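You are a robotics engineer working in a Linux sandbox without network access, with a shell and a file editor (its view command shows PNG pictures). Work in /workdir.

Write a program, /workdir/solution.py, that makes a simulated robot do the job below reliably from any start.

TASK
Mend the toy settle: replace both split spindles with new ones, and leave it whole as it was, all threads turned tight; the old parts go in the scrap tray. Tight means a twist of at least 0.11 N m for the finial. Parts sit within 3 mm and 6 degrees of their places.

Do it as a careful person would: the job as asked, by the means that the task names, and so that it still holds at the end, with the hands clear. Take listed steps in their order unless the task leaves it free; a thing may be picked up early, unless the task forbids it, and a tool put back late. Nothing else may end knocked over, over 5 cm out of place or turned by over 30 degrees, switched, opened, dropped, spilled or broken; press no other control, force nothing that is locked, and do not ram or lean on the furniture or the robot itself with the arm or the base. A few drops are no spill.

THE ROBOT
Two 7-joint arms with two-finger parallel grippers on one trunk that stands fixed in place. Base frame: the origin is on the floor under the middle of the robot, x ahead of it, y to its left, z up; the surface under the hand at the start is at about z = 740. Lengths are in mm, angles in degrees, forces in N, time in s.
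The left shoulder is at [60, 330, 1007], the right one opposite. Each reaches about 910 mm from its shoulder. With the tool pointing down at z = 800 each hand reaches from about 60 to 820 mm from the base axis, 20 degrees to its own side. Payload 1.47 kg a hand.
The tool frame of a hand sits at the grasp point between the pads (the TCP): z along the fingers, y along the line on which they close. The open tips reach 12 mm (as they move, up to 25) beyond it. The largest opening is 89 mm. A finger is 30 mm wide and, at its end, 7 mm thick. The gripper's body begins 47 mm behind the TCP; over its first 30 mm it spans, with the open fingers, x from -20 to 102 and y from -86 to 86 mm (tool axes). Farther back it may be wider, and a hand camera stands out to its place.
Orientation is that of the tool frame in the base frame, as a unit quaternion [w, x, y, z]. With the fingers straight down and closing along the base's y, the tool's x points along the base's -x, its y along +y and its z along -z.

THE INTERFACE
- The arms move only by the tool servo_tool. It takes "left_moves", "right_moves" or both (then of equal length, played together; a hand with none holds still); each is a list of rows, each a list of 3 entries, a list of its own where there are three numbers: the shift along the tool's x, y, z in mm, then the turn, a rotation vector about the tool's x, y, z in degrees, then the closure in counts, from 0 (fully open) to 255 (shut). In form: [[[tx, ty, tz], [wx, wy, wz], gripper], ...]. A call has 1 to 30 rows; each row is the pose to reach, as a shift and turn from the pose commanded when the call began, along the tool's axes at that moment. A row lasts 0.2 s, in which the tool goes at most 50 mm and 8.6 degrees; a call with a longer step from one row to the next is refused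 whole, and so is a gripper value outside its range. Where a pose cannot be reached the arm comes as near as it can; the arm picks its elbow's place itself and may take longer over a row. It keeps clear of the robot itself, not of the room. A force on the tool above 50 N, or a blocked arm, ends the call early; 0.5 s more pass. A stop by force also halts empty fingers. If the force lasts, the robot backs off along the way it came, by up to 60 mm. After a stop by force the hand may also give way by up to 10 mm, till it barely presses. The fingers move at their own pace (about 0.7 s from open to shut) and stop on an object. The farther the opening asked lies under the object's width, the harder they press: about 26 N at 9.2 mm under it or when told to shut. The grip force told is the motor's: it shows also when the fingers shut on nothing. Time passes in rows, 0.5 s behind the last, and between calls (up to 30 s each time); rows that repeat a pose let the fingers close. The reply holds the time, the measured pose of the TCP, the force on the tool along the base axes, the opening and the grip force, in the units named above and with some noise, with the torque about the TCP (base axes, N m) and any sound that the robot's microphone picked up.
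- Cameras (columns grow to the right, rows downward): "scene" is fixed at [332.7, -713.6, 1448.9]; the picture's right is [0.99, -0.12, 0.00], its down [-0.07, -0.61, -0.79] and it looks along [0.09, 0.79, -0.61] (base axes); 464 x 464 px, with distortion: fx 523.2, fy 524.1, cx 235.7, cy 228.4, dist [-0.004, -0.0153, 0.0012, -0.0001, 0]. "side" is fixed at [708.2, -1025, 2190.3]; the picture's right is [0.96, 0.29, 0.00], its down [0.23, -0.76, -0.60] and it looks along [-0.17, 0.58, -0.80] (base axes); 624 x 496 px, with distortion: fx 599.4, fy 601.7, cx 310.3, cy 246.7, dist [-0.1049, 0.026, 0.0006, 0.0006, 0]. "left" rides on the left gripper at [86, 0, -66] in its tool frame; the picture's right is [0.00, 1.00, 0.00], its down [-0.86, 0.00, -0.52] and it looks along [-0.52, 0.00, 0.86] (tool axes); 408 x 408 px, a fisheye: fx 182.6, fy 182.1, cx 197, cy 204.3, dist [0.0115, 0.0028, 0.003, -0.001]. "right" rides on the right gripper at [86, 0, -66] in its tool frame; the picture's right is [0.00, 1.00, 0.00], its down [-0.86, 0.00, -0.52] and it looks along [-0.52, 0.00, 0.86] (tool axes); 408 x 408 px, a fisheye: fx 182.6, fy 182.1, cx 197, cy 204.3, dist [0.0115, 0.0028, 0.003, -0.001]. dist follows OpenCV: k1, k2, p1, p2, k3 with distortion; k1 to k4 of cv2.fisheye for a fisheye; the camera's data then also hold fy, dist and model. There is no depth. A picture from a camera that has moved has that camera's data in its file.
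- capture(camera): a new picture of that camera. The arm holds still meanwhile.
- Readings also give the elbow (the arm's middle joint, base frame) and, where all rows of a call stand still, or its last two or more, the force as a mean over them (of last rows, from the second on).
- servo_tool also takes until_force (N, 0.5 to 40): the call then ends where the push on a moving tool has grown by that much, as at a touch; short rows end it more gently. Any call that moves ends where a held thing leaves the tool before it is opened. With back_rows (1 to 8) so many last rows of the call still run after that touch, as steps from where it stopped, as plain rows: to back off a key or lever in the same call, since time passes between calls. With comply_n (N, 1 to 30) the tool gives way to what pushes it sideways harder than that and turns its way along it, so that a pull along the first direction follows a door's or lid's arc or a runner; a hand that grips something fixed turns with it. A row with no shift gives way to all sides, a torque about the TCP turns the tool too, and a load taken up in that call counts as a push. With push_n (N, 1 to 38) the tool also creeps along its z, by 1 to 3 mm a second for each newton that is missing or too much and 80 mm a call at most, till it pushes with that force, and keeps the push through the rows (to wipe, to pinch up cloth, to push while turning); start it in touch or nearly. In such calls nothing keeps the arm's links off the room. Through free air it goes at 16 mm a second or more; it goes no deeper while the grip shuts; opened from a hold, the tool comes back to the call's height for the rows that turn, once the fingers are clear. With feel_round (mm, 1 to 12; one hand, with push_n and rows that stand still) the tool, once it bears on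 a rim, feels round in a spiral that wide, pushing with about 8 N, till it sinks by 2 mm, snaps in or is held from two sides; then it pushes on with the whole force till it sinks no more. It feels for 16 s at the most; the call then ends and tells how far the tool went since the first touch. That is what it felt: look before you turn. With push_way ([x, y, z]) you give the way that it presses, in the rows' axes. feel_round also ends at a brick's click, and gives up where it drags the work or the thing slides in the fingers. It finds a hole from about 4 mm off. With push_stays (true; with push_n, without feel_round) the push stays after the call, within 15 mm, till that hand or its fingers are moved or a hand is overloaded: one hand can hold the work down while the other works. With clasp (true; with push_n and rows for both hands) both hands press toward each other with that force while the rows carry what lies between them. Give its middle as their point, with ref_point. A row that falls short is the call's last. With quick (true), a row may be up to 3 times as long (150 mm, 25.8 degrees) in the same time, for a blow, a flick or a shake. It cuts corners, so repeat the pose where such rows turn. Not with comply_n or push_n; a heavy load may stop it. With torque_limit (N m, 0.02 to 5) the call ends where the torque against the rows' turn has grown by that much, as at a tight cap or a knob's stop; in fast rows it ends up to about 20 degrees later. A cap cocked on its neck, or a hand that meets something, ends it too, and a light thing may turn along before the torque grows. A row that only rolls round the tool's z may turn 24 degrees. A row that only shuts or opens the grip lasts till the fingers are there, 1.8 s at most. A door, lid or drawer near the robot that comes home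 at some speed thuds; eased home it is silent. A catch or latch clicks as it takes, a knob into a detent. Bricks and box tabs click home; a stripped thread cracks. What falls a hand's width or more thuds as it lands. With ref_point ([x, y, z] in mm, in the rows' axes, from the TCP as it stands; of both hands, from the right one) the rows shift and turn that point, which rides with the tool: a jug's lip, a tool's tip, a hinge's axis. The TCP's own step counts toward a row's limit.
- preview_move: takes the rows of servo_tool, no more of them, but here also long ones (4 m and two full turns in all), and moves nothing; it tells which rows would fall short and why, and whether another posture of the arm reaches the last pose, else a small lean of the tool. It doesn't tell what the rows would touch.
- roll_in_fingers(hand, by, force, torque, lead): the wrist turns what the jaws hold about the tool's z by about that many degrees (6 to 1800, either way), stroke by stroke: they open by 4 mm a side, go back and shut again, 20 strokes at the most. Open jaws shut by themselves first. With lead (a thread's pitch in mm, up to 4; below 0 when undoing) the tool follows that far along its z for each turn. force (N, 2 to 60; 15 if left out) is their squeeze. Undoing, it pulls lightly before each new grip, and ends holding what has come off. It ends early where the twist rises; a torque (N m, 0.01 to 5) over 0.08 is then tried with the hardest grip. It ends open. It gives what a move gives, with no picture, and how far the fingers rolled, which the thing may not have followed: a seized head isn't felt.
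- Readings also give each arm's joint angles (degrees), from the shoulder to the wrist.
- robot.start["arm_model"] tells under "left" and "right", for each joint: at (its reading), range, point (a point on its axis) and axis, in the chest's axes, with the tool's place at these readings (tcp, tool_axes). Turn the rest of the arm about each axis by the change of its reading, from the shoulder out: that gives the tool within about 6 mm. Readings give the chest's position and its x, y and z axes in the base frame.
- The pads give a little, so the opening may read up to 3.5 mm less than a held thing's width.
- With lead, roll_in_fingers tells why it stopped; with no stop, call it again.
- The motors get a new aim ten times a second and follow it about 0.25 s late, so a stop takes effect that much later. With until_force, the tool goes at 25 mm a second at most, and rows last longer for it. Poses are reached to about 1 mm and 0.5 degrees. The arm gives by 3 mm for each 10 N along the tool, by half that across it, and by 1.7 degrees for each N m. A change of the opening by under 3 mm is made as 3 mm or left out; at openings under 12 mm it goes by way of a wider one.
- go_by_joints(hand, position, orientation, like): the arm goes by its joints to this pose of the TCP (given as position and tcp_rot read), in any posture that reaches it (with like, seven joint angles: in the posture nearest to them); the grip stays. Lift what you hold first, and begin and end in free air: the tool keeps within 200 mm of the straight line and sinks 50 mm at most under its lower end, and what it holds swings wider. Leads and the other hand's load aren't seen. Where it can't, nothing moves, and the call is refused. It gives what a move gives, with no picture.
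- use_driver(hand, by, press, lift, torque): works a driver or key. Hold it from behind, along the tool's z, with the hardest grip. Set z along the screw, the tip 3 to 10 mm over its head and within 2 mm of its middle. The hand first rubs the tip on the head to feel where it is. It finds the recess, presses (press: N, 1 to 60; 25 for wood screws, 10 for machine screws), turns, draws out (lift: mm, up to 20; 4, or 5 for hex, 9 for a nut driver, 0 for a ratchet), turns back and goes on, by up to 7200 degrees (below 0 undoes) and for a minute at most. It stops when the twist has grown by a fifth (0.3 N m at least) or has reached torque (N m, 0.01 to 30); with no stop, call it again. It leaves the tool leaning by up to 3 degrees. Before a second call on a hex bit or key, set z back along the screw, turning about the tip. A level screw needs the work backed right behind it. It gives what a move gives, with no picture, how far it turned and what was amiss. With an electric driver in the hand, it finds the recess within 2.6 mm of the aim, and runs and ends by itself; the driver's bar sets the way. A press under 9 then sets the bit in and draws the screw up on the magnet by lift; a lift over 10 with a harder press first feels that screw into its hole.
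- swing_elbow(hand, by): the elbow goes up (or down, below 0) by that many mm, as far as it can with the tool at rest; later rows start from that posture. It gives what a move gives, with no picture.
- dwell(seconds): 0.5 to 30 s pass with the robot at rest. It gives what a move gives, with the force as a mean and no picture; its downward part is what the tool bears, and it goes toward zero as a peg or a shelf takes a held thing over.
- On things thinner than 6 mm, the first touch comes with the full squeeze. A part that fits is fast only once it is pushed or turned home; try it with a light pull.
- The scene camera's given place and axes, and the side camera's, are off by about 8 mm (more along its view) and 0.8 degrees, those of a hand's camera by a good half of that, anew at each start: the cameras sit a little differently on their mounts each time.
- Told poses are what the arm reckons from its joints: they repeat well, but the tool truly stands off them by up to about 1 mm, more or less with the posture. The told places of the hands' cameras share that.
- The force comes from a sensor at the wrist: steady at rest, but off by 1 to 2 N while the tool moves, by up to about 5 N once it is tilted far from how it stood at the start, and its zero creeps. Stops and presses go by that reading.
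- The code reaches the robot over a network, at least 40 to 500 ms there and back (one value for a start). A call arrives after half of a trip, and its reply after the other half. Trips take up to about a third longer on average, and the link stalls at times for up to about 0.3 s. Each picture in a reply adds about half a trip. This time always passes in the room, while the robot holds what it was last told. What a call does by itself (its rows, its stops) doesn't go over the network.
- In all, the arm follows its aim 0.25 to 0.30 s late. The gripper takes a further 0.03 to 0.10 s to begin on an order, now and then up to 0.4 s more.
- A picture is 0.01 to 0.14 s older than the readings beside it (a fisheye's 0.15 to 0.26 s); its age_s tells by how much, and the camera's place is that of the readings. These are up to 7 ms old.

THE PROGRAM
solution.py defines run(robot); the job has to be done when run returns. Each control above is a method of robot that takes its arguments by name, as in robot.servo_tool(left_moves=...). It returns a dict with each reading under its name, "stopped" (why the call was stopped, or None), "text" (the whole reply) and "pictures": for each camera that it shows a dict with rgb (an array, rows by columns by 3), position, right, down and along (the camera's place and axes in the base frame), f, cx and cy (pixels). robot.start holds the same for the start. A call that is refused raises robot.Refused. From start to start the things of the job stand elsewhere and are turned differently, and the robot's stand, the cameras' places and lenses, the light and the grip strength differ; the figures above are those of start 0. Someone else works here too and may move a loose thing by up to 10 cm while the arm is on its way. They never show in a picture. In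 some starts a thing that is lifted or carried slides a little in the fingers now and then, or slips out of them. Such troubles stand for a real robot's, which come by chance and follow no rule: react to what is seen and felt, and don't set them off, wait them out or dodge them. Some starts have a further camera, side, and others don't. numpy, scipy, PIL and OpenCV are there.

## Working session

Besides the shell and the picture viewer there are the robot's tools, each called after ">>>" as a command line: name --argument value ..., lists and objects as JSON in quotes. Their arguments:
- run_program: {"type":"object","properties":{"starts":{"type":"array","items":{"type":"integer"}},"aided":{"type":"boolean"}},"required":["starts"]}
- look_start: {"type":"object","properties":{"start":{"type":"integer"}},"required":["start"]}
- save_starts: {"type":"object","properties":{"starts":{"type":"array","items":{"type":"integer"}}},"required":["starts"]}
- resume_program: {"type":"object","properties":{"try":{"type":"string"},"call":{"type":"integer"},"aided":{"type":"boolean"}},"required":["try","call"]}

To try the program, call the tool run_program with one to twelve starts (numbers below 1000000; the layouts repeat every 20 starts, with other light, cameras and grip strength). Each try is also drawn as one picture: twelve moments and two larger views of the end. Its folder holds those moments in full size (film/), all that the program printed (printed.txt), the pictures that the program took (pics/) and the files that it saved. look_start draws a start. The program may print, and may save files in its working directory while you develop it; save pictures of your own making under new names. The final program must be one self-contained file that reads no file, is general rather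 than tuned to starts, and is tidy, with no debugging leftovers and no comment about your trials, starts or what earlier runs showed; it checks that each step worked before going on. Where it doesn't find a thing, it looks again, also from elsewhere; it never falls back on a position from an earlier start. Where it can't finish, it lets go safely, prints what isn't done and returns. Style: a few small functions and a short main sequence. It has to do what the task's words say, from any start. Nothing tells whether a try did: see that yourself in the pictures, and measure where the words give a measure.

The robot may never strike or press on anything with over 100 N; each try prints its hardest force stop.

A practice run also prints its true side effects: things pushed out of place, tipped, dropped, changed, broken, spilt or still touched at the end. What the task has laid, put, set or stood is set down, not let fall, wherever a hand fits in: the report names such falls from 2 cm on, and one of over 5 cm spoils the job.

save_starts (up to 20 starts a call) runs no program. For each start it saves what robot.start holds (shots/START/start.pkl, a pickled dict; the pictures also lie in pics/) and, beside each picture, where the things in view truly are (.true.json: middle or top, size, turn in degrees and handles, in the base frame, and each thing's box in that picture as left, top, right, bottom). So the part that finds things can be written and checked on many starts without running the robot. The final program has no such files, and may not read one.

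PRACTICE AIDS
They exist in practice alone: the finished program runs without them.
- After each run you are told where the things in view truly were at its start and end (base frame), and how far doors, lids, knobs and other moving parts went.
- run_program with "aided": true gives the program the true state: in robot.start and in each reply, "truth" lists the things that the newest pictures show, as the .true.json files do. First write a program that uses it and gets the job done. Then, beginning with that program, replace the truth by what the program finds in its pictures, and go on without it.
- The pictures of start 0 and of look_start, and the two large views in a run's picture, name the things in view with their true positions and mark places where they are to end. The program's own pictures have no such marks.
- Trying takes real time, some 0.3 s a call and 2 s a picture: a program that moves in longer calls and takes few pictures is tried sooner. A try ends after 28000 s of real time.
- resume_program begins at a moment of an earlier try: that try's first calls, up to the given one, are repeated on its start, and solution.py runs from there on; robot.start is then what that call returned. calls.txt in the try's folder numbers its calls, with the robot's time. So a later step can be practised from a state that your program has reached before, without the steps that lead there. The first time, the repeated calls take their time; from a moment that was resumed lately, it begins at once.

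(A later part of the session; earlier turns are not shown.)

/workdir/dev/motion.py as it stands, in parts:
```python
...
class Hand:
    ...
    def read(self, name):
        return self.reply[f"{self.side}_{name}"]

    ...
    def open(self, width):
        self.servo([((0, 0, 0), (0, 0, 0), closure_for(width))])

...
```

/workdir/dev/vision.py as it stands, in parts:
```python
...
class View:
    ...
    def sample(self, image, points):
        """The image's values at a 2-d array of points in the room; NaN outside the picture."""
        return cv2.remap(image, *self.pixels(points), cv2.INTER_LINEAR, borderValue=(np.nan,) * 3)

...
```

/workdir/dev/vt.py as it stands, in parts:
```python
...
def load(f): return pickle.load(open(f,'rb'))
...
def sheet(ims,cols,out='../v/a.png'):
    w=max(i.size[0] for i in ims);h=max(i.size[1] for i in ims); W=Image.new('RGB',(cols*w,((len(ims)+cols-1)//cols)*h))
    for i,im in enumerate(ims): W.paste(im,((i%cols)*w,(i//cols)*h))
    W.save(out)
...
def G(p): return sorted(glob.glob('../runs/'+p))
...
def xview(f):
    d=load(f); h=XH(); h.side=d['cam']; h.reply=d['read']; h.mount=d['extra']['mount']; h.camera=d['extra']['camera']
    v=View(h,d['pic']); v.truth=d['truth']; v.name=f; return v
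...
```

```bash
cd /workdir; cat dev/held.py dev/lg.py dev/vt.py; python3 dev/held.py '015*'; ls runs/015_start10 | head -20; for s in 6 8 9 10 15; do echo == $s; cat runs/015_start$s/printed.txt | tail -8; done
```

```text
import sys,re,glob,numpy as np
# offsets of held things from the TCP, from the logs
for f in sorted(glob.glob(f'/workdir/runs/{sys.argv[1]}/log.txt')):
    print(f[14:]); last=None; cur=None; prev={}
    for l in open(f):
        m=re.match(r'(\d+) (\w+) .*? t=([\d.]+) rt=\d+ ([lr]) \[(.*?)\].* w([\d.]+)/([\d.]+) .*J\[.*?\] ?(.*)',l)
        if m:
            cur=(int(m[1]),m[3],m[4],np.array(eval(m[5])),float(m[6]),float(m[7]))
            x=re.sub(r'head pan, tilt: \[.*?\]( \| )?','',m[8])
            if x and 'changed by as much' not in x and 'torque grew' not in x: print('   NOTE',m[1],x[:230])
            if cur[5]<5: prev.pop(cur[2],None)
        elif l.startswith('      T') and cur and cur[5]>5:
            c=[(np.linalg.norm(np.array(eval(p))-cur[3]),n,np.array(eval(p))-cur[3],int(t)) for n,p,t in re.findall(r'(\w+) +\[(.*?)\] -?\d+ (\d+)',l) if n in {14:('split','cream'),15:('split','cream'),24:('crest','finial'),25:('finial',)}.get(round(cur[4]),())]
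            c=[x for x in c if np.hypot(*x[2][:2])<(14 if x[1]!='split' else 25) and x[0]<60]
            if c:
                d,n,o,t=min(c,key=lambda x:x[0]); p=prev.get(cur[2])
                if p and p[0]==n and (abs(p[1]-d)>2.2 or n!='split' and abs(t-p[2])>2): print('   SLIDE',cur[0],cur[1],n,'dist',round(p[1],1),'->',round(d,1),'tilt',p[2],'->',t,np.round(o,1))
                prev[cur[2]]=(n,d,t)
        elif l.startswith('!!!'): print('  ',l.strip()[:200])
import sys,re
# lg.py run from to : compact log
f,a,b=sys.argv[1],int(sys.argv[2]),int(sys.argv[3]); n=0
import glob
for l in open(glob.glob(f'/workdir/runs/{f}/log.txt')[0]):
    m=re.match(r'(\d+) ',l)
    if m: n=int(m.group(1))
    if a<=n<=b:
        if len(sys.argv)<5: l=re.sub(r' rt=\d+| el\[.*?\]| J\[.*?\]| q\[.*?\]','',l)
        l=re.sub(r'the commanded pose now.*|\{.seconds.: 0.5\}','',l).replace(', ',' ')
        print(l.rstrip()[:420])
import pickle,glob,json,time
from PIL import Image, ImageDraw
exec(open('motion.py').read()+open('vision.py').read())
np.set_printoptions(precision=2,suppress=True,linewidth=200)
def load(f): return pickle.load(open(f,'rb'))
class FH:
    def __init__(s,side,start=1):
        s.side=side; s.mount=np.zeros(6); s.reply=load(f'../shots/{start}/start.pkl'); s.camera=compose(inverse(s.pose()),told_frame(s.reply['pictures'][side]))
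    read=Hand.read; pose=Hand.pose
def view(f,hands):
    d=load(f); h=hands[d.get('cam','left')]; h.reply=d['read']; v=View(h,d['pic']); v.truth=d['truth']; v.name=f; return v
def overlay(v,items,S=3,crop=None,reach=2):
    im=Image.fromarray(v.picture['rgb']).resize((408*S,408*S),Image.BICUBIC); d=ImageDraw.Draw(im)
    eye=v.frame()[0]
    for shape,(p,A) in items:
        for part in shape:
            pts,n=part.outline(A.T@(eye-p)-part.at)
            if not len(pts): continue
            room=p+(pts+part.at)@A.T; off,found,seen=v.edges(part.paint,room,n@A.T,reach)
            u,w=v.pixels(room)
            for a,b,o,f in zip(u,w,off,found):
                if abs(a)<1000 and abs(b)<1000:
                    c=(255,0,255) if not f else (0,0,255) if abs(o)<0.35 else (255,0,0) if o>0 else (0,255,255)
                    x,y=(a+.5)*S-.5,(b+.5)*S-.5; d.rectangle([x-.6,y-.6,x+.6,y+.6],fill=c)
    if crop: im=im.crop([c*S for c in crop])
    ImageDraw.Draw(im).text((3,3),getattr(v,'name','')[-34:],fill=(255,255,0))
    return im
def sheet(ims,cols,out='../v/a.png'):
    w=max(i.size[0] for i in ims);h=max(i.size[1] for i in ims); W=Image.new('RGB',(cols*w,((len(ims)+cols-1)//cols)*h))
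    for i,im in enumerate(ims): W.paste(im,((i%cols)*w,(i//cols)*h))
    W.save(out)
def pp(pose): return np.r_[pose[0],turn_of(pose[1])]
FLAT=(30,30,0,0,0,10)
def true_settle(T):
    s=[t for t in T if t['name']=='toy settle seat']
    if not s: return None
    P=np.array([t['centre'][:2] for t in T if ('spindle' in t['name'] and 'block' not in t['name'] and abs(t['centre'][2]-867)<1.5 and t['tilt']==0)])
    s=s[0]; yaw=s['yaw']+90; B=turn([0,0,yaw]); c=np.array(s['centre'][:2]+[740.])
    if len(P):
        k=np.round((P-c[:2])@B[:2,1]/36)*36
        c[:2]=np.mean(np.vstack([P-k[:,None]*B[:2,1]-36*B[:2,0],c[:2]]),0)
    return c,B
def calib(files,H,shape=None,verbose=True):
    V=[view(f,H) for f in files]; pose=true_settle(V[0].truth)
    for i in range(2): pose,sh=fit(shape or SETTLE,pose,V,FLAT,calibrate=True)
    if verbose: print(pp(pose),round(sh,2),V[0].hand.mount)
    return V,pose
def G(p): return sorted(glob.glob('../runs/'+p))
def zoom(v,items,centre,half=30,S=8,**k):
    u,w=v.pixels(np.array([centre],float)); u,w=int(u[0]),int(w[0])
    return overlay(v,items,S=S,crop=(u-half,w-half,u+half,w+half),**k)
def things(v,name): return [t for t in v.truth if t['name']==name]
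I3=np.eye(3)
def cal8():
    H={'left':FH('left'),'right':FH('right')}
    for fs in (G('008*/snap_00[1-4]_cal*'),G('008*/snap_00[6-9]_cal*')): calib(fs,H,verbose=False)
    return H
class XH:
    read=Hand.read; pose=Hand.pose
def xview(f):
    d=load(f); h=XH(); h.side=d['cam']; h.reply=d['read']; h.mount=d['extra']['mount']; h.camera=d['extra']['camera']
    v=View(h,d['pic']); v.truth=d['truth']; v.name=f; return v
def tpose(t,dz): return vec(*t['centre'])-[0,0,dz],turn([0,0,t['yaw']+90])
015_start10/log.txt
   !!! TROUBLE ('the fingers did not close on the rail',) in put_on_rail.grip
015_start11/log.txt
015_start12/log.txt
015_start13/log.txt
015_start14/log.txt
015_start15/log.txt
   !!! TROUBLE ('the settle does not stay in one place',) in put_on_rail.hover
015_start16/log.txt
015_start17/log.txt
   SLIDE 139 268.2 crest dist 14.1 -> 18.0 tilt 0 -> 0 [ -0.3   0.6 -18. ]
015_start6/log.txt
   !!! TROUBLE ('the settle does not stay in one place',) in put_on_rail.hover
015_start7/log.txt
015_start8/log.txt
   NOTE 176 right hand out of reach, approached as far as the arm can: row 8 (row 8: joint 1 at its end (1 is at the shoulder); short by 14.0 mm and 1.0 degrees)
   NOTE 177 right hand out of reach, approached as far as the arm can: row 1 (row 1: joint 1 at its end (1 is at the shoulder); short by 11.0 mm and 1.0 degrees)
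   NOTE 178 right hand out of reach, approached as far as the arm can: row 1 (row 1: joint 1 at its end (1 is at the shoulder); short by 12.0 mm and 1.0 degrees)
   NOTE 179 right hand out of reach, approached as far as the arm can: row 1 (row 1: joint 1 at its end (1 is at the shoulder); short by 11.0 mm and 1.0 degrees)
   !!! TROUBLE ('the right hand did not reach [ 501.   78. 1010.]',) in hover.travel.go
015_start9/log.txt
   SLIDE 135 218.8 crest dist 14.3 -> 17.0 tilt 0 -> 0 [ -0.1   0.2 -17. ]
   SLIDE 290 410.1 crest dist 13.2 -> 15.9 tilt 1 -> 0 [ -0.3   0.3 -15.9]
   !!! TROUBLE ('the settle does not stay in one place',) in put_on_rail.hover
calls.txt
film
film.png
log.txt
pics
printed.txt
snap_000_survey.find.pkl
snap_001_survey.calibrate.pkl
snap_002_survey.calibrate.pkl
snap_003_survey.calibrate.pkl
snap_004_survey.calibrate.pkl
snap_005_survey.find.pkl
snap_006_survey.calibrate.pkl
snap_007_survey.calibrate.pkl
snap_008_survey.calibrate.pkl
snap_009_survey.calibrate.pkl
snap_010_take_off_finial.hover.find.pkl
snap_011_attempt.take_off_finial.pkl
snap_012_take_off_finial.hover.find.pkl
snap_013_attempt.take_off_finial.parked_finial.pkl
== 6
   (trouble t=439.4 call 306: the settle does not stay in one place in put_on_rail.hover)
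not finished: the settle does not stay in one place
t 441.9 calls 311 real 604
== 8
   (trouble t=282.7 call 179: the right hand did not reach [ 501.   78. 1010.] in hover.travel.go)
not finished: the right hand did not reach [ 501.   78. 1010.]
t 285.0 calls 184 real 421
== 9
   (trouble t=415.6 call 298: the settle does not stay in one place in put_on_rail.hover)
not finished: the settle does not stay in one place
t 418.0 calls 303 real 579
== 10
   (trouble t=448.8 call 283: the fingers did not close on the rail in put_on_rail.grip)
not finished: the fingers did not close on the rail
t 451.4 calls 288 real 608
== 15
   (trouble t=445.6 call 302: the settle does not stay in one place in put_on_rail.hover)
not finished: the settle does not stay in one place
t 448.5 calls 307 real 612
```

```bash
cd /workdir; python3 dev/lg.py 015_start10 255 290; echo; python3 dev/lg.py 015_start6 280 311
```

```text
255 dwell  t=411.7 l [426.7 77.7 1054.6] F[0.4 0.2 -0.4] T[-0.05 0.07 -0.02] w14.8/27.9
256 capture left snap_042_fit_spindle.hover.find
      fit seen_in SEAT [411.1 41.9 740.0] [0.0 0.0 0.1] 0.77
      fit seen_in SEAT [411.1 41.9 740.0] [-0.0 0.0 0.1] 0.77
      fit seen_in SEAT [411.2 -1.9 740.0] [0.0 0.0 0.1] 0.47
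257 servo  t=413.1 l [447.3 78.0 1030.6] F[0.3 0.0 -0.4] T[-0.03 0.04 -0.01] w14.8/27.8
      T cream  [447 78 996] 60 0
258 servo {'until_force': 5} t=417.8 l [446.7 77.9 931.9] F[0.6 0.1 -0.3] T[-0.05 0.09 -0.01] w14.8/28.0
      T cream  [447 77 897] 60 0; spindl [490 270 753] -90 0
259 dwell  t=419.0 l [446.7 77.9 931.8] F[0.4 0.2 -0.3] T[-0.06 0.07 -0.01] w14.8/28.0
260 capture left snap_043_fit_spindle
      fit confirm SEAT [411.1 41.8 740.0] [0.0 0.0 0.2] 0.67
261 servo {'until_force': 5} t=420.4 l [446.5 78.3 925.4] F[0.4 0.1 -0.4] T[-0.05 0.06 -0.01] w14.8/27.7
      T cream  [447 78 890] 60 0
262 servo {'until_force': 3.0} t=423.9 l [447.0 78.0 902.4] F[0.3 -0.2 -0.4] T[-0.01 0.04 -0.02] w14.8/27.2 stopped in row 14 (left hand): the force on the tool changed by as much as was asked;
      T cream  [447 78 868] 60 0
263 servo {'push_n': 7} t=425.4 l [447.2 77.9 902.4] F[-0.8 0.6 5.7] T[0.04 0.1 -0.01] w14.8/27.6
      T cream  [447 5 867] -90 0; cream  [447 77 867] 60 0
264 dwell  t=426.6 l [447.2 77.9 902.4] F[-0.6 0.9 6.1] T[0.0 0.12 -0.02] w14.8/28.1
265 capture left snap_044_fit_spindle
266 servo  t=428.4 l [447.0 78.0 902.4] F[0.5 0.3 -0.2] T[-0.07 0.07 -0.02] w27.6/0.1
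      T cream  [447 78 867] 60 0
267 servo  t=430.4 l [446.6 77.8 1001.9] F[0.5 0.3 -0.1] T[-0.06 0.09 -0.02] w27.6/0.1
268 servo  t=431.3 l [446.6 78.0 1005.1] F[0.4 0.3 -0.5] T[-0.07 0.06 -0.02] w27.6/0.2
269 dwell  t=432.5 l [446.6 77.9 1004.9] F[0.4 0.4 -0.5] T[-0.08 0.06 -0.02] w27.6/0.0
270 capture left snap_045_fit_spindle
271 servo  t=433.9 l [446.9 77.9 1004.8] F[0.5 0.1 -0.2] T[-0.05 0.08 -0.02] w44.8/0.0
272 servo  t=435.0 l [447.1 78.3 1004.9] F[0.2 -0.1 -0.1] T[-0.02 0.04 -0.01] w44.8/0.1
273 servo  t=436.6 l [277.7 40.6 1005.8] F[0.3 0.1 0.0] T[-0.04 0.05 -0.02] w44.4/0.1
      T scrap  [498 -206 755] -94 0
274 dwell  t=437.7 l [278.4 40.3 1005.6] F[0.1 0.2 -0.3] T[-0.05 0.02 -0.02] w44.8/0.1
275 capture left snap_046_put_on_rail.hover.find
      fit seen_in RAIL [278.4 40.2 740.0] [0.0 -0.0 -0.3] 1.00
      fit seen_in RAIL [278.4 40.2 740.0] [-0.0 -0.0 -0.3] 1.00
      fit seen_in RAIL [278.5 61.2 740.0] [-0.0 -0.0 -0.3] 0.85
      fit seen_in RAIL [278.5 61.3 740.0] [-0.0 -0.0 -0.3] 0.85
276 servo  t=439.1 l [278.3 40.3 1005.6] F[0.6 0.2 -0.2] T[-0.06 0.09 -0.02] w44.8/0.1
277 servo  t=440.6 l [279.4 40.3 860.3] F[0.5 0.3 -0.1] T[-0.07 0.07 -0.02] w44.8/0.1
      T spindl [490 270 753] -90 0
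278 dwell  t=441.8 l [279.2 40.4 860.0] F[0.5 0.3 0.1] T[-0.06 0.08 -0.01] w44.8/0.1
279 capture left snap_047_put_on_rail.hover.find
      fit seen_in RAIL [278.2 39.8 740.0] [0.0 -0.0 -0.3] 1.00
      fit seen_in RAIL [278.2 39.8 740.0] [0.0 -0.0 -0.3] 1.00
280 servo  t=443.3 l [278.5 40.1 814.7] F[0.2 0.3 -0.4] T[-0.06 0.05 -0.01] w44.8/0.1
      T crest  [335 53 760] -95 0
281 servo {'until_force': 5} t=445.8 l [278.7 40.1 774.4] F[0.6 0.4 -0.2] T[-0.09 0.09 -0.02] w44.8/0.0
282 servo  t=447.3 l [278.7 40.2 774.4] F[0.7 0.3 -0.2] T[-0.07 0.11 -0.01] w0.0/22.7
283 servo  t=448.8 l [278.7 40.2 774.4] F[0.4 0.3 0.0] T[-0.07 0.07 -0.02] w37.9/0.0
!!! TROUBLE ('the fingers did not close on the rail',) in put_on_rail.grip
284 dwell  t=450.0 l [278.7 40.2 774.4] F[0.5 0.5 0.0] T[-0.1 0.08 -0.02] w37.9/0.0
285 capture left snap_048_
286 dwell  t=451.4 l [278.7 40.2 774.4] F[0.5 0.2 0.0] T[-0.06 0.09 -0.02] w37.9/0.1
287 capture right snap_049_
288 capture scene snap_050_

280 servo  t=413.3 l [276.5 94.1 815.6] F[0.4 0.1 -0.2] T[-0.01 0.06 0.0] w44.3/0.1
281 servo {'until_force': 5} t=415.8 l [276.8 93.1 773.1] F[0.4 0.3 -0.3] T[-0.04 0.06 0.01] w44.3/0.2
282 servo  t=417.3 l [276.7 93.0 773.2] F[0.1 0.2 0.2] T[-0.13 0.07 -0.04] w23.9/27.7
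      T crest  [277 92 760] -90 0
283 servo  t=419.1 l [275.8 93.7 1003.8] F[0.4 0.1 -1.4] T[-0.02 0.06 0.0] w23.9/28.1
      T crest  [276 93 991] -90 0; scrap  [532 -157 755] -77 0
284 dwell  t=420.2 l [276.6 93.6 1003.9] F[0.3 0.1 -1.7] T[-0.02 0.03 0.0] w23.9/28.0
      T crest  [277 92 991] -90 0
285 capture left snap_048_put_on_rail
      fit put_on_rail ? [276.3 93.5 971.3] [0.5 -0.1 -0.1] 0.86
      fit seen_in SEAT [410.7 96.8 740.0] [0.0 -0.0 0.7] 0.70
      fit seen_in SEAT [410.7 96.8 740.0] [0.0 -0.0 0.7] 0.70
      fit seen_in SEAT [410.7 96.8 740.0] [0.0 -0.0 0.7] 0.70
286 servo  t=422.0 l [447.2 97.7 1005.0] F[0.3 0.1 -1.6] T[-0.02 0.04 0.0] w23.9/27.4
      T crest  [448 96 992] -89 0; spindl [498 319 753] -88 0
287 dwell  t=423.0 l [447.1 97.0 1005.3] F[0.3 0.3 -1.4] T[-0.05 0.04 0.0] w23.9/28.0
      T crest  [447 96 992] -89 0
288 capture left snap_049_put_on_rail.hover.find
      fit seen_in SEAT [410.1 97.6 740.0] [0.0 -0.0 1.2] 0.37
      fit seen_in SEAT [429.9 96.7 740.0] [-0.0 -0.0 -1.3] 0.39
289 servo  t=424.1 l [465.9 95.3 1005.4] F[0.0 0.0 -1.3] T[0.0 -0.03 0.0] w23.9/28.4
      T crest  [466 94 992] -91 0
290 dwell  t=425.1 l [465.9 95.2 1005.2] F[0.0 0.3 -1.5] T[-0.04 0.0 -0.01] w23.9/27.4
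291 capture left snap_050_put_on_rail.hover.find
      fit seen_in SEAT [448.6 95.8 740.0] [0.0 0.0 -3.3] 0.38
      fit seen_in SEAT [444.8 19.9 740.0] [0.0 0.0 -2.4] 0.45
292 servo  t=426.4 l [481.6 18.0 1005.3] F[0.5 0.5 -1.7] T[-0.06 0.07 0.01] w23.9/27.8
      T crest  [482 17 992] -92 0; scrap  [532 -157 755] -77 0
293 dwell  t=427.4 l [481.0 17.6 1004.5] F[0.2 0.3 -1.7] T[-0.05 0.03 0.0] w23.9/28.0
      T crest  [481 17 992] -92 0
294 capture left snap_051_put_on_rail.hover.find
295 servo  t=429.7 l [481.9 19.1 1104.6] F[0.2 0.3 -1.7] T[-0.04 0.03 0.0] w23.9/28.1
      T crest  [482 18 1092] -92 0
296 servo  t=430.5 l [481.3 17.8 1105.1] F[0.3 0.3 -1.5] T[-0.04 0.05 0.0] w23.9/27.7
      T crest  [481 17 1092] -92 0
297 dwell  t=431.6 l [481.3 17.9 1105.0] F[0.4 0.2 -1.8] T[-0.03 0.05 -0.01] w23.9/28.2
298 capture left snap_052_put_on_rail.hover.find
      fit seen_in SEAT [471.1 -99.3 740.0] [0.0 0.0 -2.7] 0.49
      fit seen_in SEAT [476.1 -6.3 740.0] [0.0 0.0 -3.6] 0.37
299 servo  t=433.0 l [507.0 -100.7 1055.3] F[0.8 0.5 -0.3] T[-0.07 0.1 -0.01] w23.9/28.3
      T crest  [507 -102 1042] -93 0
300 servo  t=434.8 l [506.0 -101.5 1004.8] F[0.3 0.3 -1.5] T[-0.04 0.04 0.0] w23.9/27.8
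      T crest  [506 -103 992] -93 0
301 dwell  t=435.9 l [506.1 -101.4 1004.9] F[0.4 0.1 -1.5] T[-0.02 0.06 0.0] w23.9/27.7
302 capture left snap_053_put_on_rail.hover.find
303 servo  t=437.3 l [506.2 -102.2 1104.4] F[0.3 0.2 -1.9] T[-0.03 0.05 0.0] w23.9/27.9
      T crest  [506 -103 1092] -93 0
304 servo  t=438.4 l [506.6 -102.0 1105.0] F[0.3 0.2 -1.4] T[-0.03 0.04 0.0] w23.9/28.1
      T crest  [506 -103 1093] -93 0
305 dwell  t=439.4 l [506.5 -102.0 1105.2] F[0.4 0.1 -1.3] T[-0.02 0.07 0.0] w23.9/28.0
306 capture left snap_054_put_on_rail.hover.find
      fit seen_in SEAT [494.0 -222.5 740.0] [-0.0 0.0 -3.1] 0.49
      fit seen_in SEAT [499.8 -128.2 740.0] [0.0 0.0 -3.8] 0.44
      fit seen_in SEAT [495.1 -223.9 740.0] [-0.0 -0.0 -3.7] 0.31
!!! TROUBLE ('the settle does not stay in one place',) in put_on_rail.hover
307 dwell  t=440.7 l [506.6 -102.0 1105.2] F[0.5 0.1 -1.5] T[-0.01 0.06 0.0] w23.9/27.7
308 capture left snap_055_
309 dwell  t=441.9 l [506.5 -102.0 1105.2] F[0.4 0.1 -1.4] T[-0.02 0.05 0.01] w23.9/27.2
310 capture right snap_056_
311 capture scene snap_057_
```

```bash
cd /workdir/dev; cat > t15.py <<'E'
exec(open('vt.py').read())
ims=[]
for f in G('015_start10/snap_04[678]*')+G('015_start6/snap_04[89]*')+G('015_start10/snap_050*'):
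    d=load(f); im=Image.fromarray(d['pic']['rgb']).resize((612,612),Image.BICUBIC); ImageDraw.Draw(im).text((3,3),f[-40:],fill=(255,255,0)); ims.append(im)
sheet(ims,3)
E
python3 t15.py; grep -h "T .*" ../runs/015_start10/log.txt | grep -o "crest  \[[0-9 ,-]*760\] [-0-9]* [0-9]*" | uniq
```

```text
crest  [278, 40, 760] -90 0
crest  [335, 53, 760] -95 0
```

View /workdir/v/a.png

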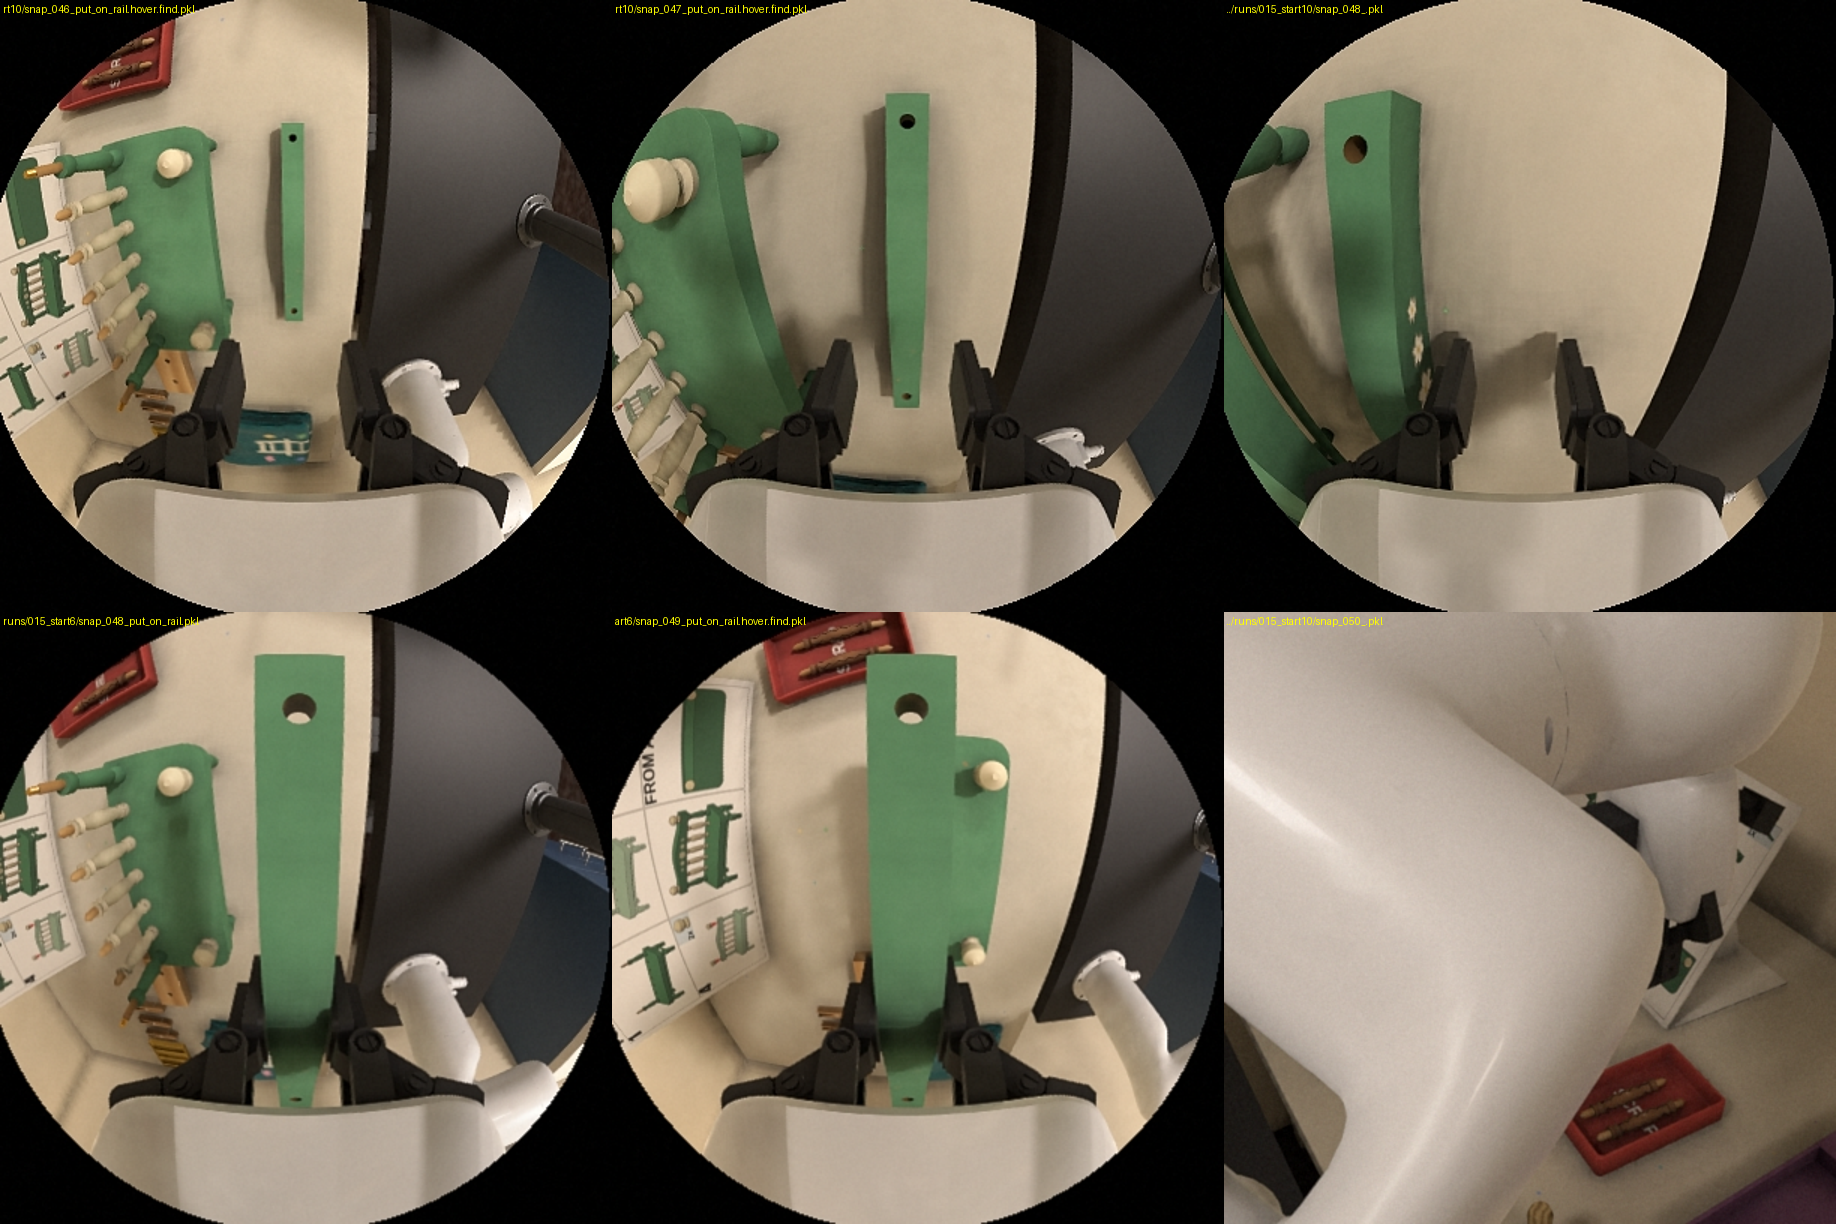

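```bash
cd /workdir/dev; ls ../shots/1 ../shots/1/pics; python3 - <<'E'
import json,glob,numpy as np,cv2
from PIL import Image, ImageDraw
ims=[]
names={}
for s in range(20):
    T={}
    for f in glob.glob(f'../shots/{s}/pics/*.true.json'):
        d=json.load(open(f)); d=d if isinstance(d,list) else d.get('things',d)
        for t in d:
            if 'centre' in t: T[(t['name'],tuple(t['centre']))]=t
    if s==1:
        for t in T.values(): print({k:v for k,v in t.items() if k in('name','centre','size','yaw')})
    im=Image.new('RGB',(400,330),'white'); D=ImageDraw.Draw(im)
    P=lambda x,y:(200-(y-50)*0.35,320-(x-100)*0.38)
    D.line([P(190,-500),P(190,630),P(895,630),P(895,-500)],fill='gray')
    for t in T.values():
        c=t['centre'];a=np.radians(t.get('yaw',0) or 0);sx,sy=t['size'][:2]
        pts=[P(c[0]+np.cos(a)*u*sx/2-np.sin(a)*v*sy/2,c[1]+np.sin(a)*u*sx/2+np.cos(a)*v*sy/2) for u,v in((1,1),(1,-1),(-1,-1),(-1,1))]
        D.polygon(pts,outline='black')
        if 'spindle' not in t['name'] and 'finial' not in t['name'] and 'rail' not in t['name']: D.text(P(*c[:2]),t['name'][:7],fill='blue')
    D.text((2,2),str(s),fill='red'); ims.append(im)
W=Image.new('RGB',(2000,1320))
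for i,im in enumerate(ims): W.paste(im,((i%5)*400,(i//5)*330))
W.save('../v/a.png')
E
```

```text
../shots/1:
pics
start.pkl

../shots/1/pics:
000_left.json
000_left.png
000_left.true.json
000_right.json
000_right.png
000_right.true.json
000_scene.json
000_scene.png
000_scene.true.json
000_side.json
000_side.png
000_side.true.json
{'name': 'toy settle seat', 'centre': [410.0, 40.0, 841.0], 'size': [250.0, 110.0, 203.0], 'yaw': -90.0}
{'name': 'cream spindle', 'centre': [446.0, 112.0, 867.0], 'size': [15.0, 15.0, 109.0], 'yaw': -90.0}
{'name': 'cream spindle', 'centre': [511.0, 286.0, 805.0], 'size': [15.0, 15.0, 109.0], 'yaw': -84.0}
{'name': 'cream spindle', 'centre': [446.0, 40.0, 867.0], 'size': [15.0, 15.0, 109.0], 'yaw': -90.0}
{'name': 'cream spindle', 'centre': [446.0, 4.0, 867.0], 'size': [15.0, 15.0, 109.0], 'yaw': -90.0}
{'name': 'cream spindle', 'centre': [516.0, 236.0, 805.0], 'size': [15.0, 15.0, 109.0], 'yaw': -84.0}
{'name': 'crest rail', 'centre': [446.0, 40.0, 928.0], 'size': [250.0, 24.0, 40.0], 'yaw': -90.0}
{'name': 'finial', 'centre': [446.0, 148.0, 950.0], 'size': [25.0, 25.0, 32.0], 'yaw': -90.0}
{'name': 'finial', 'centre': [446.0, -68.0, 950.0], 'size': [25.0, 25.0, 32.0], 'yaw': -90.0}
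{'name': 'split spindle', 'centre': [446.0, 76.0, 867.0], 'size': [15.0, 15.0, 109.0], 'yaw': -90.0}
{'name': 'split spindle', 'centre': [446.0, -32.0, 867.0], 'size': [15.0, 15.0, 109.0], 'yaw': -90.0}
{'name': 'stubby wax brush', 'centre': [315.0, -300.0, 783.0], 'size': [22.0, 22.0, 87.0], 'yaw': -90.0}
```

View /workdir/v/a.png

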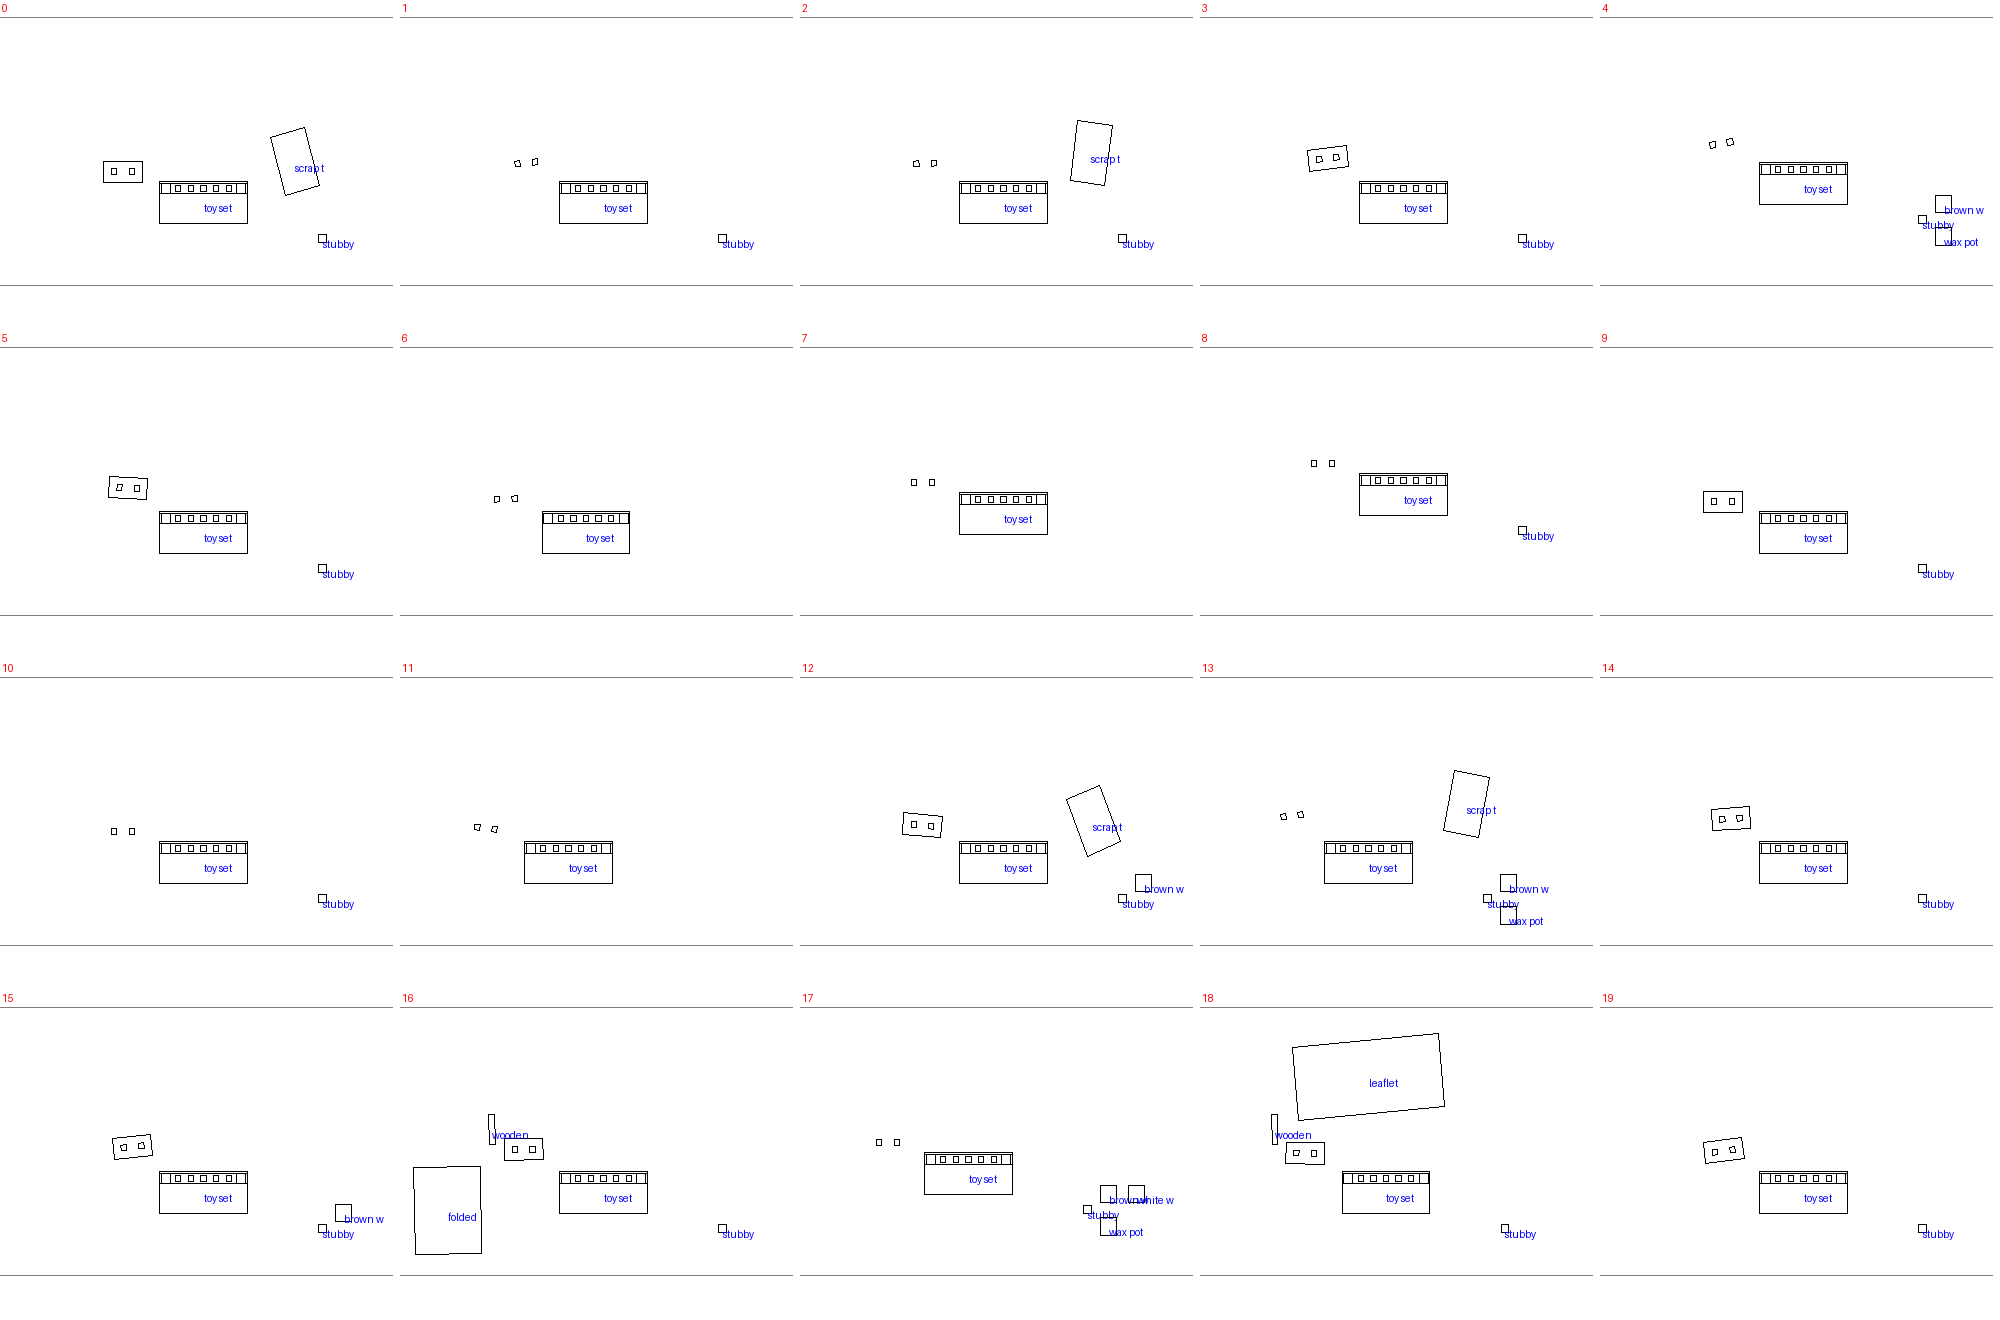

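```bash
cd /workdir/dev; cat > t15.py <<'E'
exec(open('vt.py').read())
ims=[]
for r in G('015*')+G('011*'):
    T={}
    for f in sorted(glob.glob(r+'/snap_*')):
        for t in load(f)['truth'] or []:
            if 'centre' in t and not any(k in t['name'] for k in('finial','rail','cream sp','split')): T.setdefault((t['name'],int(t['centre'][0]//15) if 'peg' in t['name'] else 0,int(t['centre'][1]//15) if 'peg' in t['name'] else 0),t)
    s=[t for t in T.values() if 'seat' in t['name']][0]['centre']
    print(r[8:],s,'; '.join('%s %d %d %s'%(t['name'][:8],t['centre'][0]-s[0],t['centre'][1]-s[1],[int(v) for v in t['size']] if r.endswith('start10') else '') for t in T.values() if 'seat' not in t['name']))
    if len(ims)<6:
        x,y=np.meshgrid(np.arange(900,100,-1.5),np.arange(700,-500,-1.5),indexing='ij')
        out=np.zeros(x.shape+(3,));n=np.zeros(x.shape)
        v=xview(sorted(glob.glob(r+'/snap_000*'))[0])
        p=np.nan_to_num(v.sample(v.picture['rgb'].astype(np.float32),np.dstack([x,y,0*x+740])))
        ims.append(Image.fromarray(p.astype(np.uint8)))
sheet(ims,2)
E
python3 t15.py
```

```text
015_start10 [410.0, 40.0, 841.0] stubby w -95 -340 [22, 22, 87]; spindle  80 230 [110, 56, 26]; wooden c 165 318 [16, 80, 16]; wooden c 165 365 [16, 80, 16]; leaflet 310 38 [420, 193, 265]; brown wa -55 -400 [46, 46, 52]; scrap tr 88 -246 [100, 160, 30]; white wa -55 -480 [46, 46, 52]; folded t -49 445 [189, 229, 21]; wooden c 165 412 [16, 80, 16]
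015_start11 [410.0, 140.0, 841.0] spindle  90 236 ; wooden c 165 318 ; leaflet 294 64 ; wooden c 165 365 ; stubby w -95 -340 ; brown wa -55 -400 ; white wa -55 -480 ; scrap tr 155 -253 ; wax pot  -140 -400 ; wax cadd 145 -515 ; wooden c 165 412 
015_start12 [410.0, 40.0, 841.0] stubby w -95 -340 ; spindle  97 232 ; brown wa -55 -400 ; scrap tr 109 -257 ; leaflet 272 77 ; wooden c 165 318 ; wooden c 165 365 ; white wa -55 -480 ; wax cadd 145 -515 ; wooden c 165 412 
015_start13 [410.0, 140.0, 841.0] stubby w -95 -340 ; brown wa -55 -400 ; scrap tr 153 -280 ; wax pot  -140 -400 ; spindle  122 219 ; wooden c 165 318 ; wooden c 165 365 ; leaflet 296 73 ; white wa -55 -480 ; folded t -49 445 ; wax cadd 145 -515 ; wooden c 165 412 
015_start14 [410.0, 40.0, 841.0] spindle  114 207 ; stubby w -95 -340 ; wooden c 165 318 ; wooden c 165 365 ; leaflet 311 39 ; brown wa -55 -400 ; scrap tr 106 -286 ; white wa -55 -480 ; wax cadd 145 -515 ; folded t -49 445 ; wooden c 165 412 
015_start15 [410.0, 40.0, 841.0] stubby w -95 -340 ; spindle  119 203 ; brown wa -55 -400 ; wooden c 165 318 ; wooden c 165 365 ; folded t -49 445 ; white wa -55 -480 ; scrap tr 113 -262 ; wax cadd 145 -515 ; wooden c 165 412 ; leaflet 356 35 
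015_start16 [410.0, 40.0, 841.0] spindle  113 228 ; stubby w -95 -340 ; wooden c 165 318 ; folded t -49 445 ; wooden c 165 365 ; brown wa -55 -400 ; white wa -55 -480 ; wax pot  -140 -400 ; scrap tr 139 -251 ; wax cadd 145 -515 ; wooden c 165 412 
015_start17 [460.0, 140.0, 841.0] stubby w -95 -340 ; brown wa -55 -400 ; wax pot  -140 -400 ; white wa -55 -480 ; spindle  80 230 ; wooden c 165 318 ; wooden c 165 365 ; folded t -49 445 ; scrap tr 146 -274 ; leaflet 346 67 ; wax cadd 145 -515 ; wooden c 165 412 
015_start6 [410.0, 90.0, 841.0] spindle  88 229 ; wooden c 165 318 ; wooden c 165 365 ; folded t -49 445 ; stubby w -95 -340 ; brown wa -55 -400 ; white wa -55 -480 ; scrap tr 122 -247 ; leaflet 347 -23 ; wax cadd 145 -515 ; wooden c 165 412 
015_start7 [460.0, 40.0, 841.0] spindle  80 230 ; wooden c 165 318 ; wooden c 165 365 ; folded t -49 445 ; stubby w -95 -340 ; brown wa -55 -400 ; scrap tr 98 -293 ; white wa -55 -480 ; leaflet 337 -33 ; wax cadd 145 -515 ; wooden c 165 412 
015_start8 [510.0, 40.0, 841.0] stubby w -95 -340 ; spindle  80 230 ; wooden c 165 318 ; wooden c 165 365 ; folded t -49 445 ; brown wa -55 -400 ; white wa -55 -480 ; scrap tr 164 -269 ; wax pot  -140 -400 ; leaflet 314 75 ; wax cadd 145 -515 
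015_start9 [410.0, 40.0, 841.0] stubby w -95 -340 ; spindle  80 230 ; wooden c 165 318 ; wooden c 165 365 ; folded t -49 445 ; brown wa -55 -400 ; white wa -55 -480 ; scrap tr 105 -261 ; wax cadd 145 -515 ; wooden c 165 412 
011_start2 [410.0, 40.0, 841.0] stubby w -95 -340 ; scrap tr 130 -251 ; spindle  102 224 ; wooden c 165 318 ; wooden c 165 365 ; folded t -49 445 ; brown wa -55 -400 ; white wa -55 -480 ; wax cadd 145 -515 ; wooden c 165 412 ; leaflet 360 -17 
011_start3 [410.0, 40.0, 841.0] stubby w -95 -340 ; spindle  115 216 ; wooden c 165 318 ; wooden c 165 365 ; folded t -49 445 ; brown wa -55 -400 ; white wa -55 -480 ; scrap tr 165 -286 ; wax pot  -140 -400 ; leaflet 355 24 ; wax cadd 145 -515 ; wooden c 165 412 
011_start4 [460.0, 40.0, 841.0] stubby w -95 -340 ; brown wa -55 -400 ; wax pot  -140 -400 ; spindle  104 234 ; wooden c 165 318 ; wooden c 165 365 ; folded t -49 445 ; white wa -55 -480 ; scrap tr 154 -284 ; leaflet 331 59 ; wax cadd 145 -515 ; wooden c 165 412 
011_start5 [410.0, 40.0, 841.0] spindle  117 215 ; stubby w -95 -340 ; wooden c 165 318 ; wooden c 165 365 ; folded t -49 445 ; brown wa -55 -400 ; scrap tr 81 -272 ; white wa -55 -480 ; wooden c 165 412 ; leaflet 357 116 
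011_start6 [410.0, 90.0, 841.0] spindle  88 229 ; wooden c 165 318 ; wooden c 165 365 ; folded t -49 445 
011_start7 [460.0, 40.0, 841.0] spindle  80 230 ; wooden c 165 318 ; wooden c 165 365 ; folded t -49 445 
```

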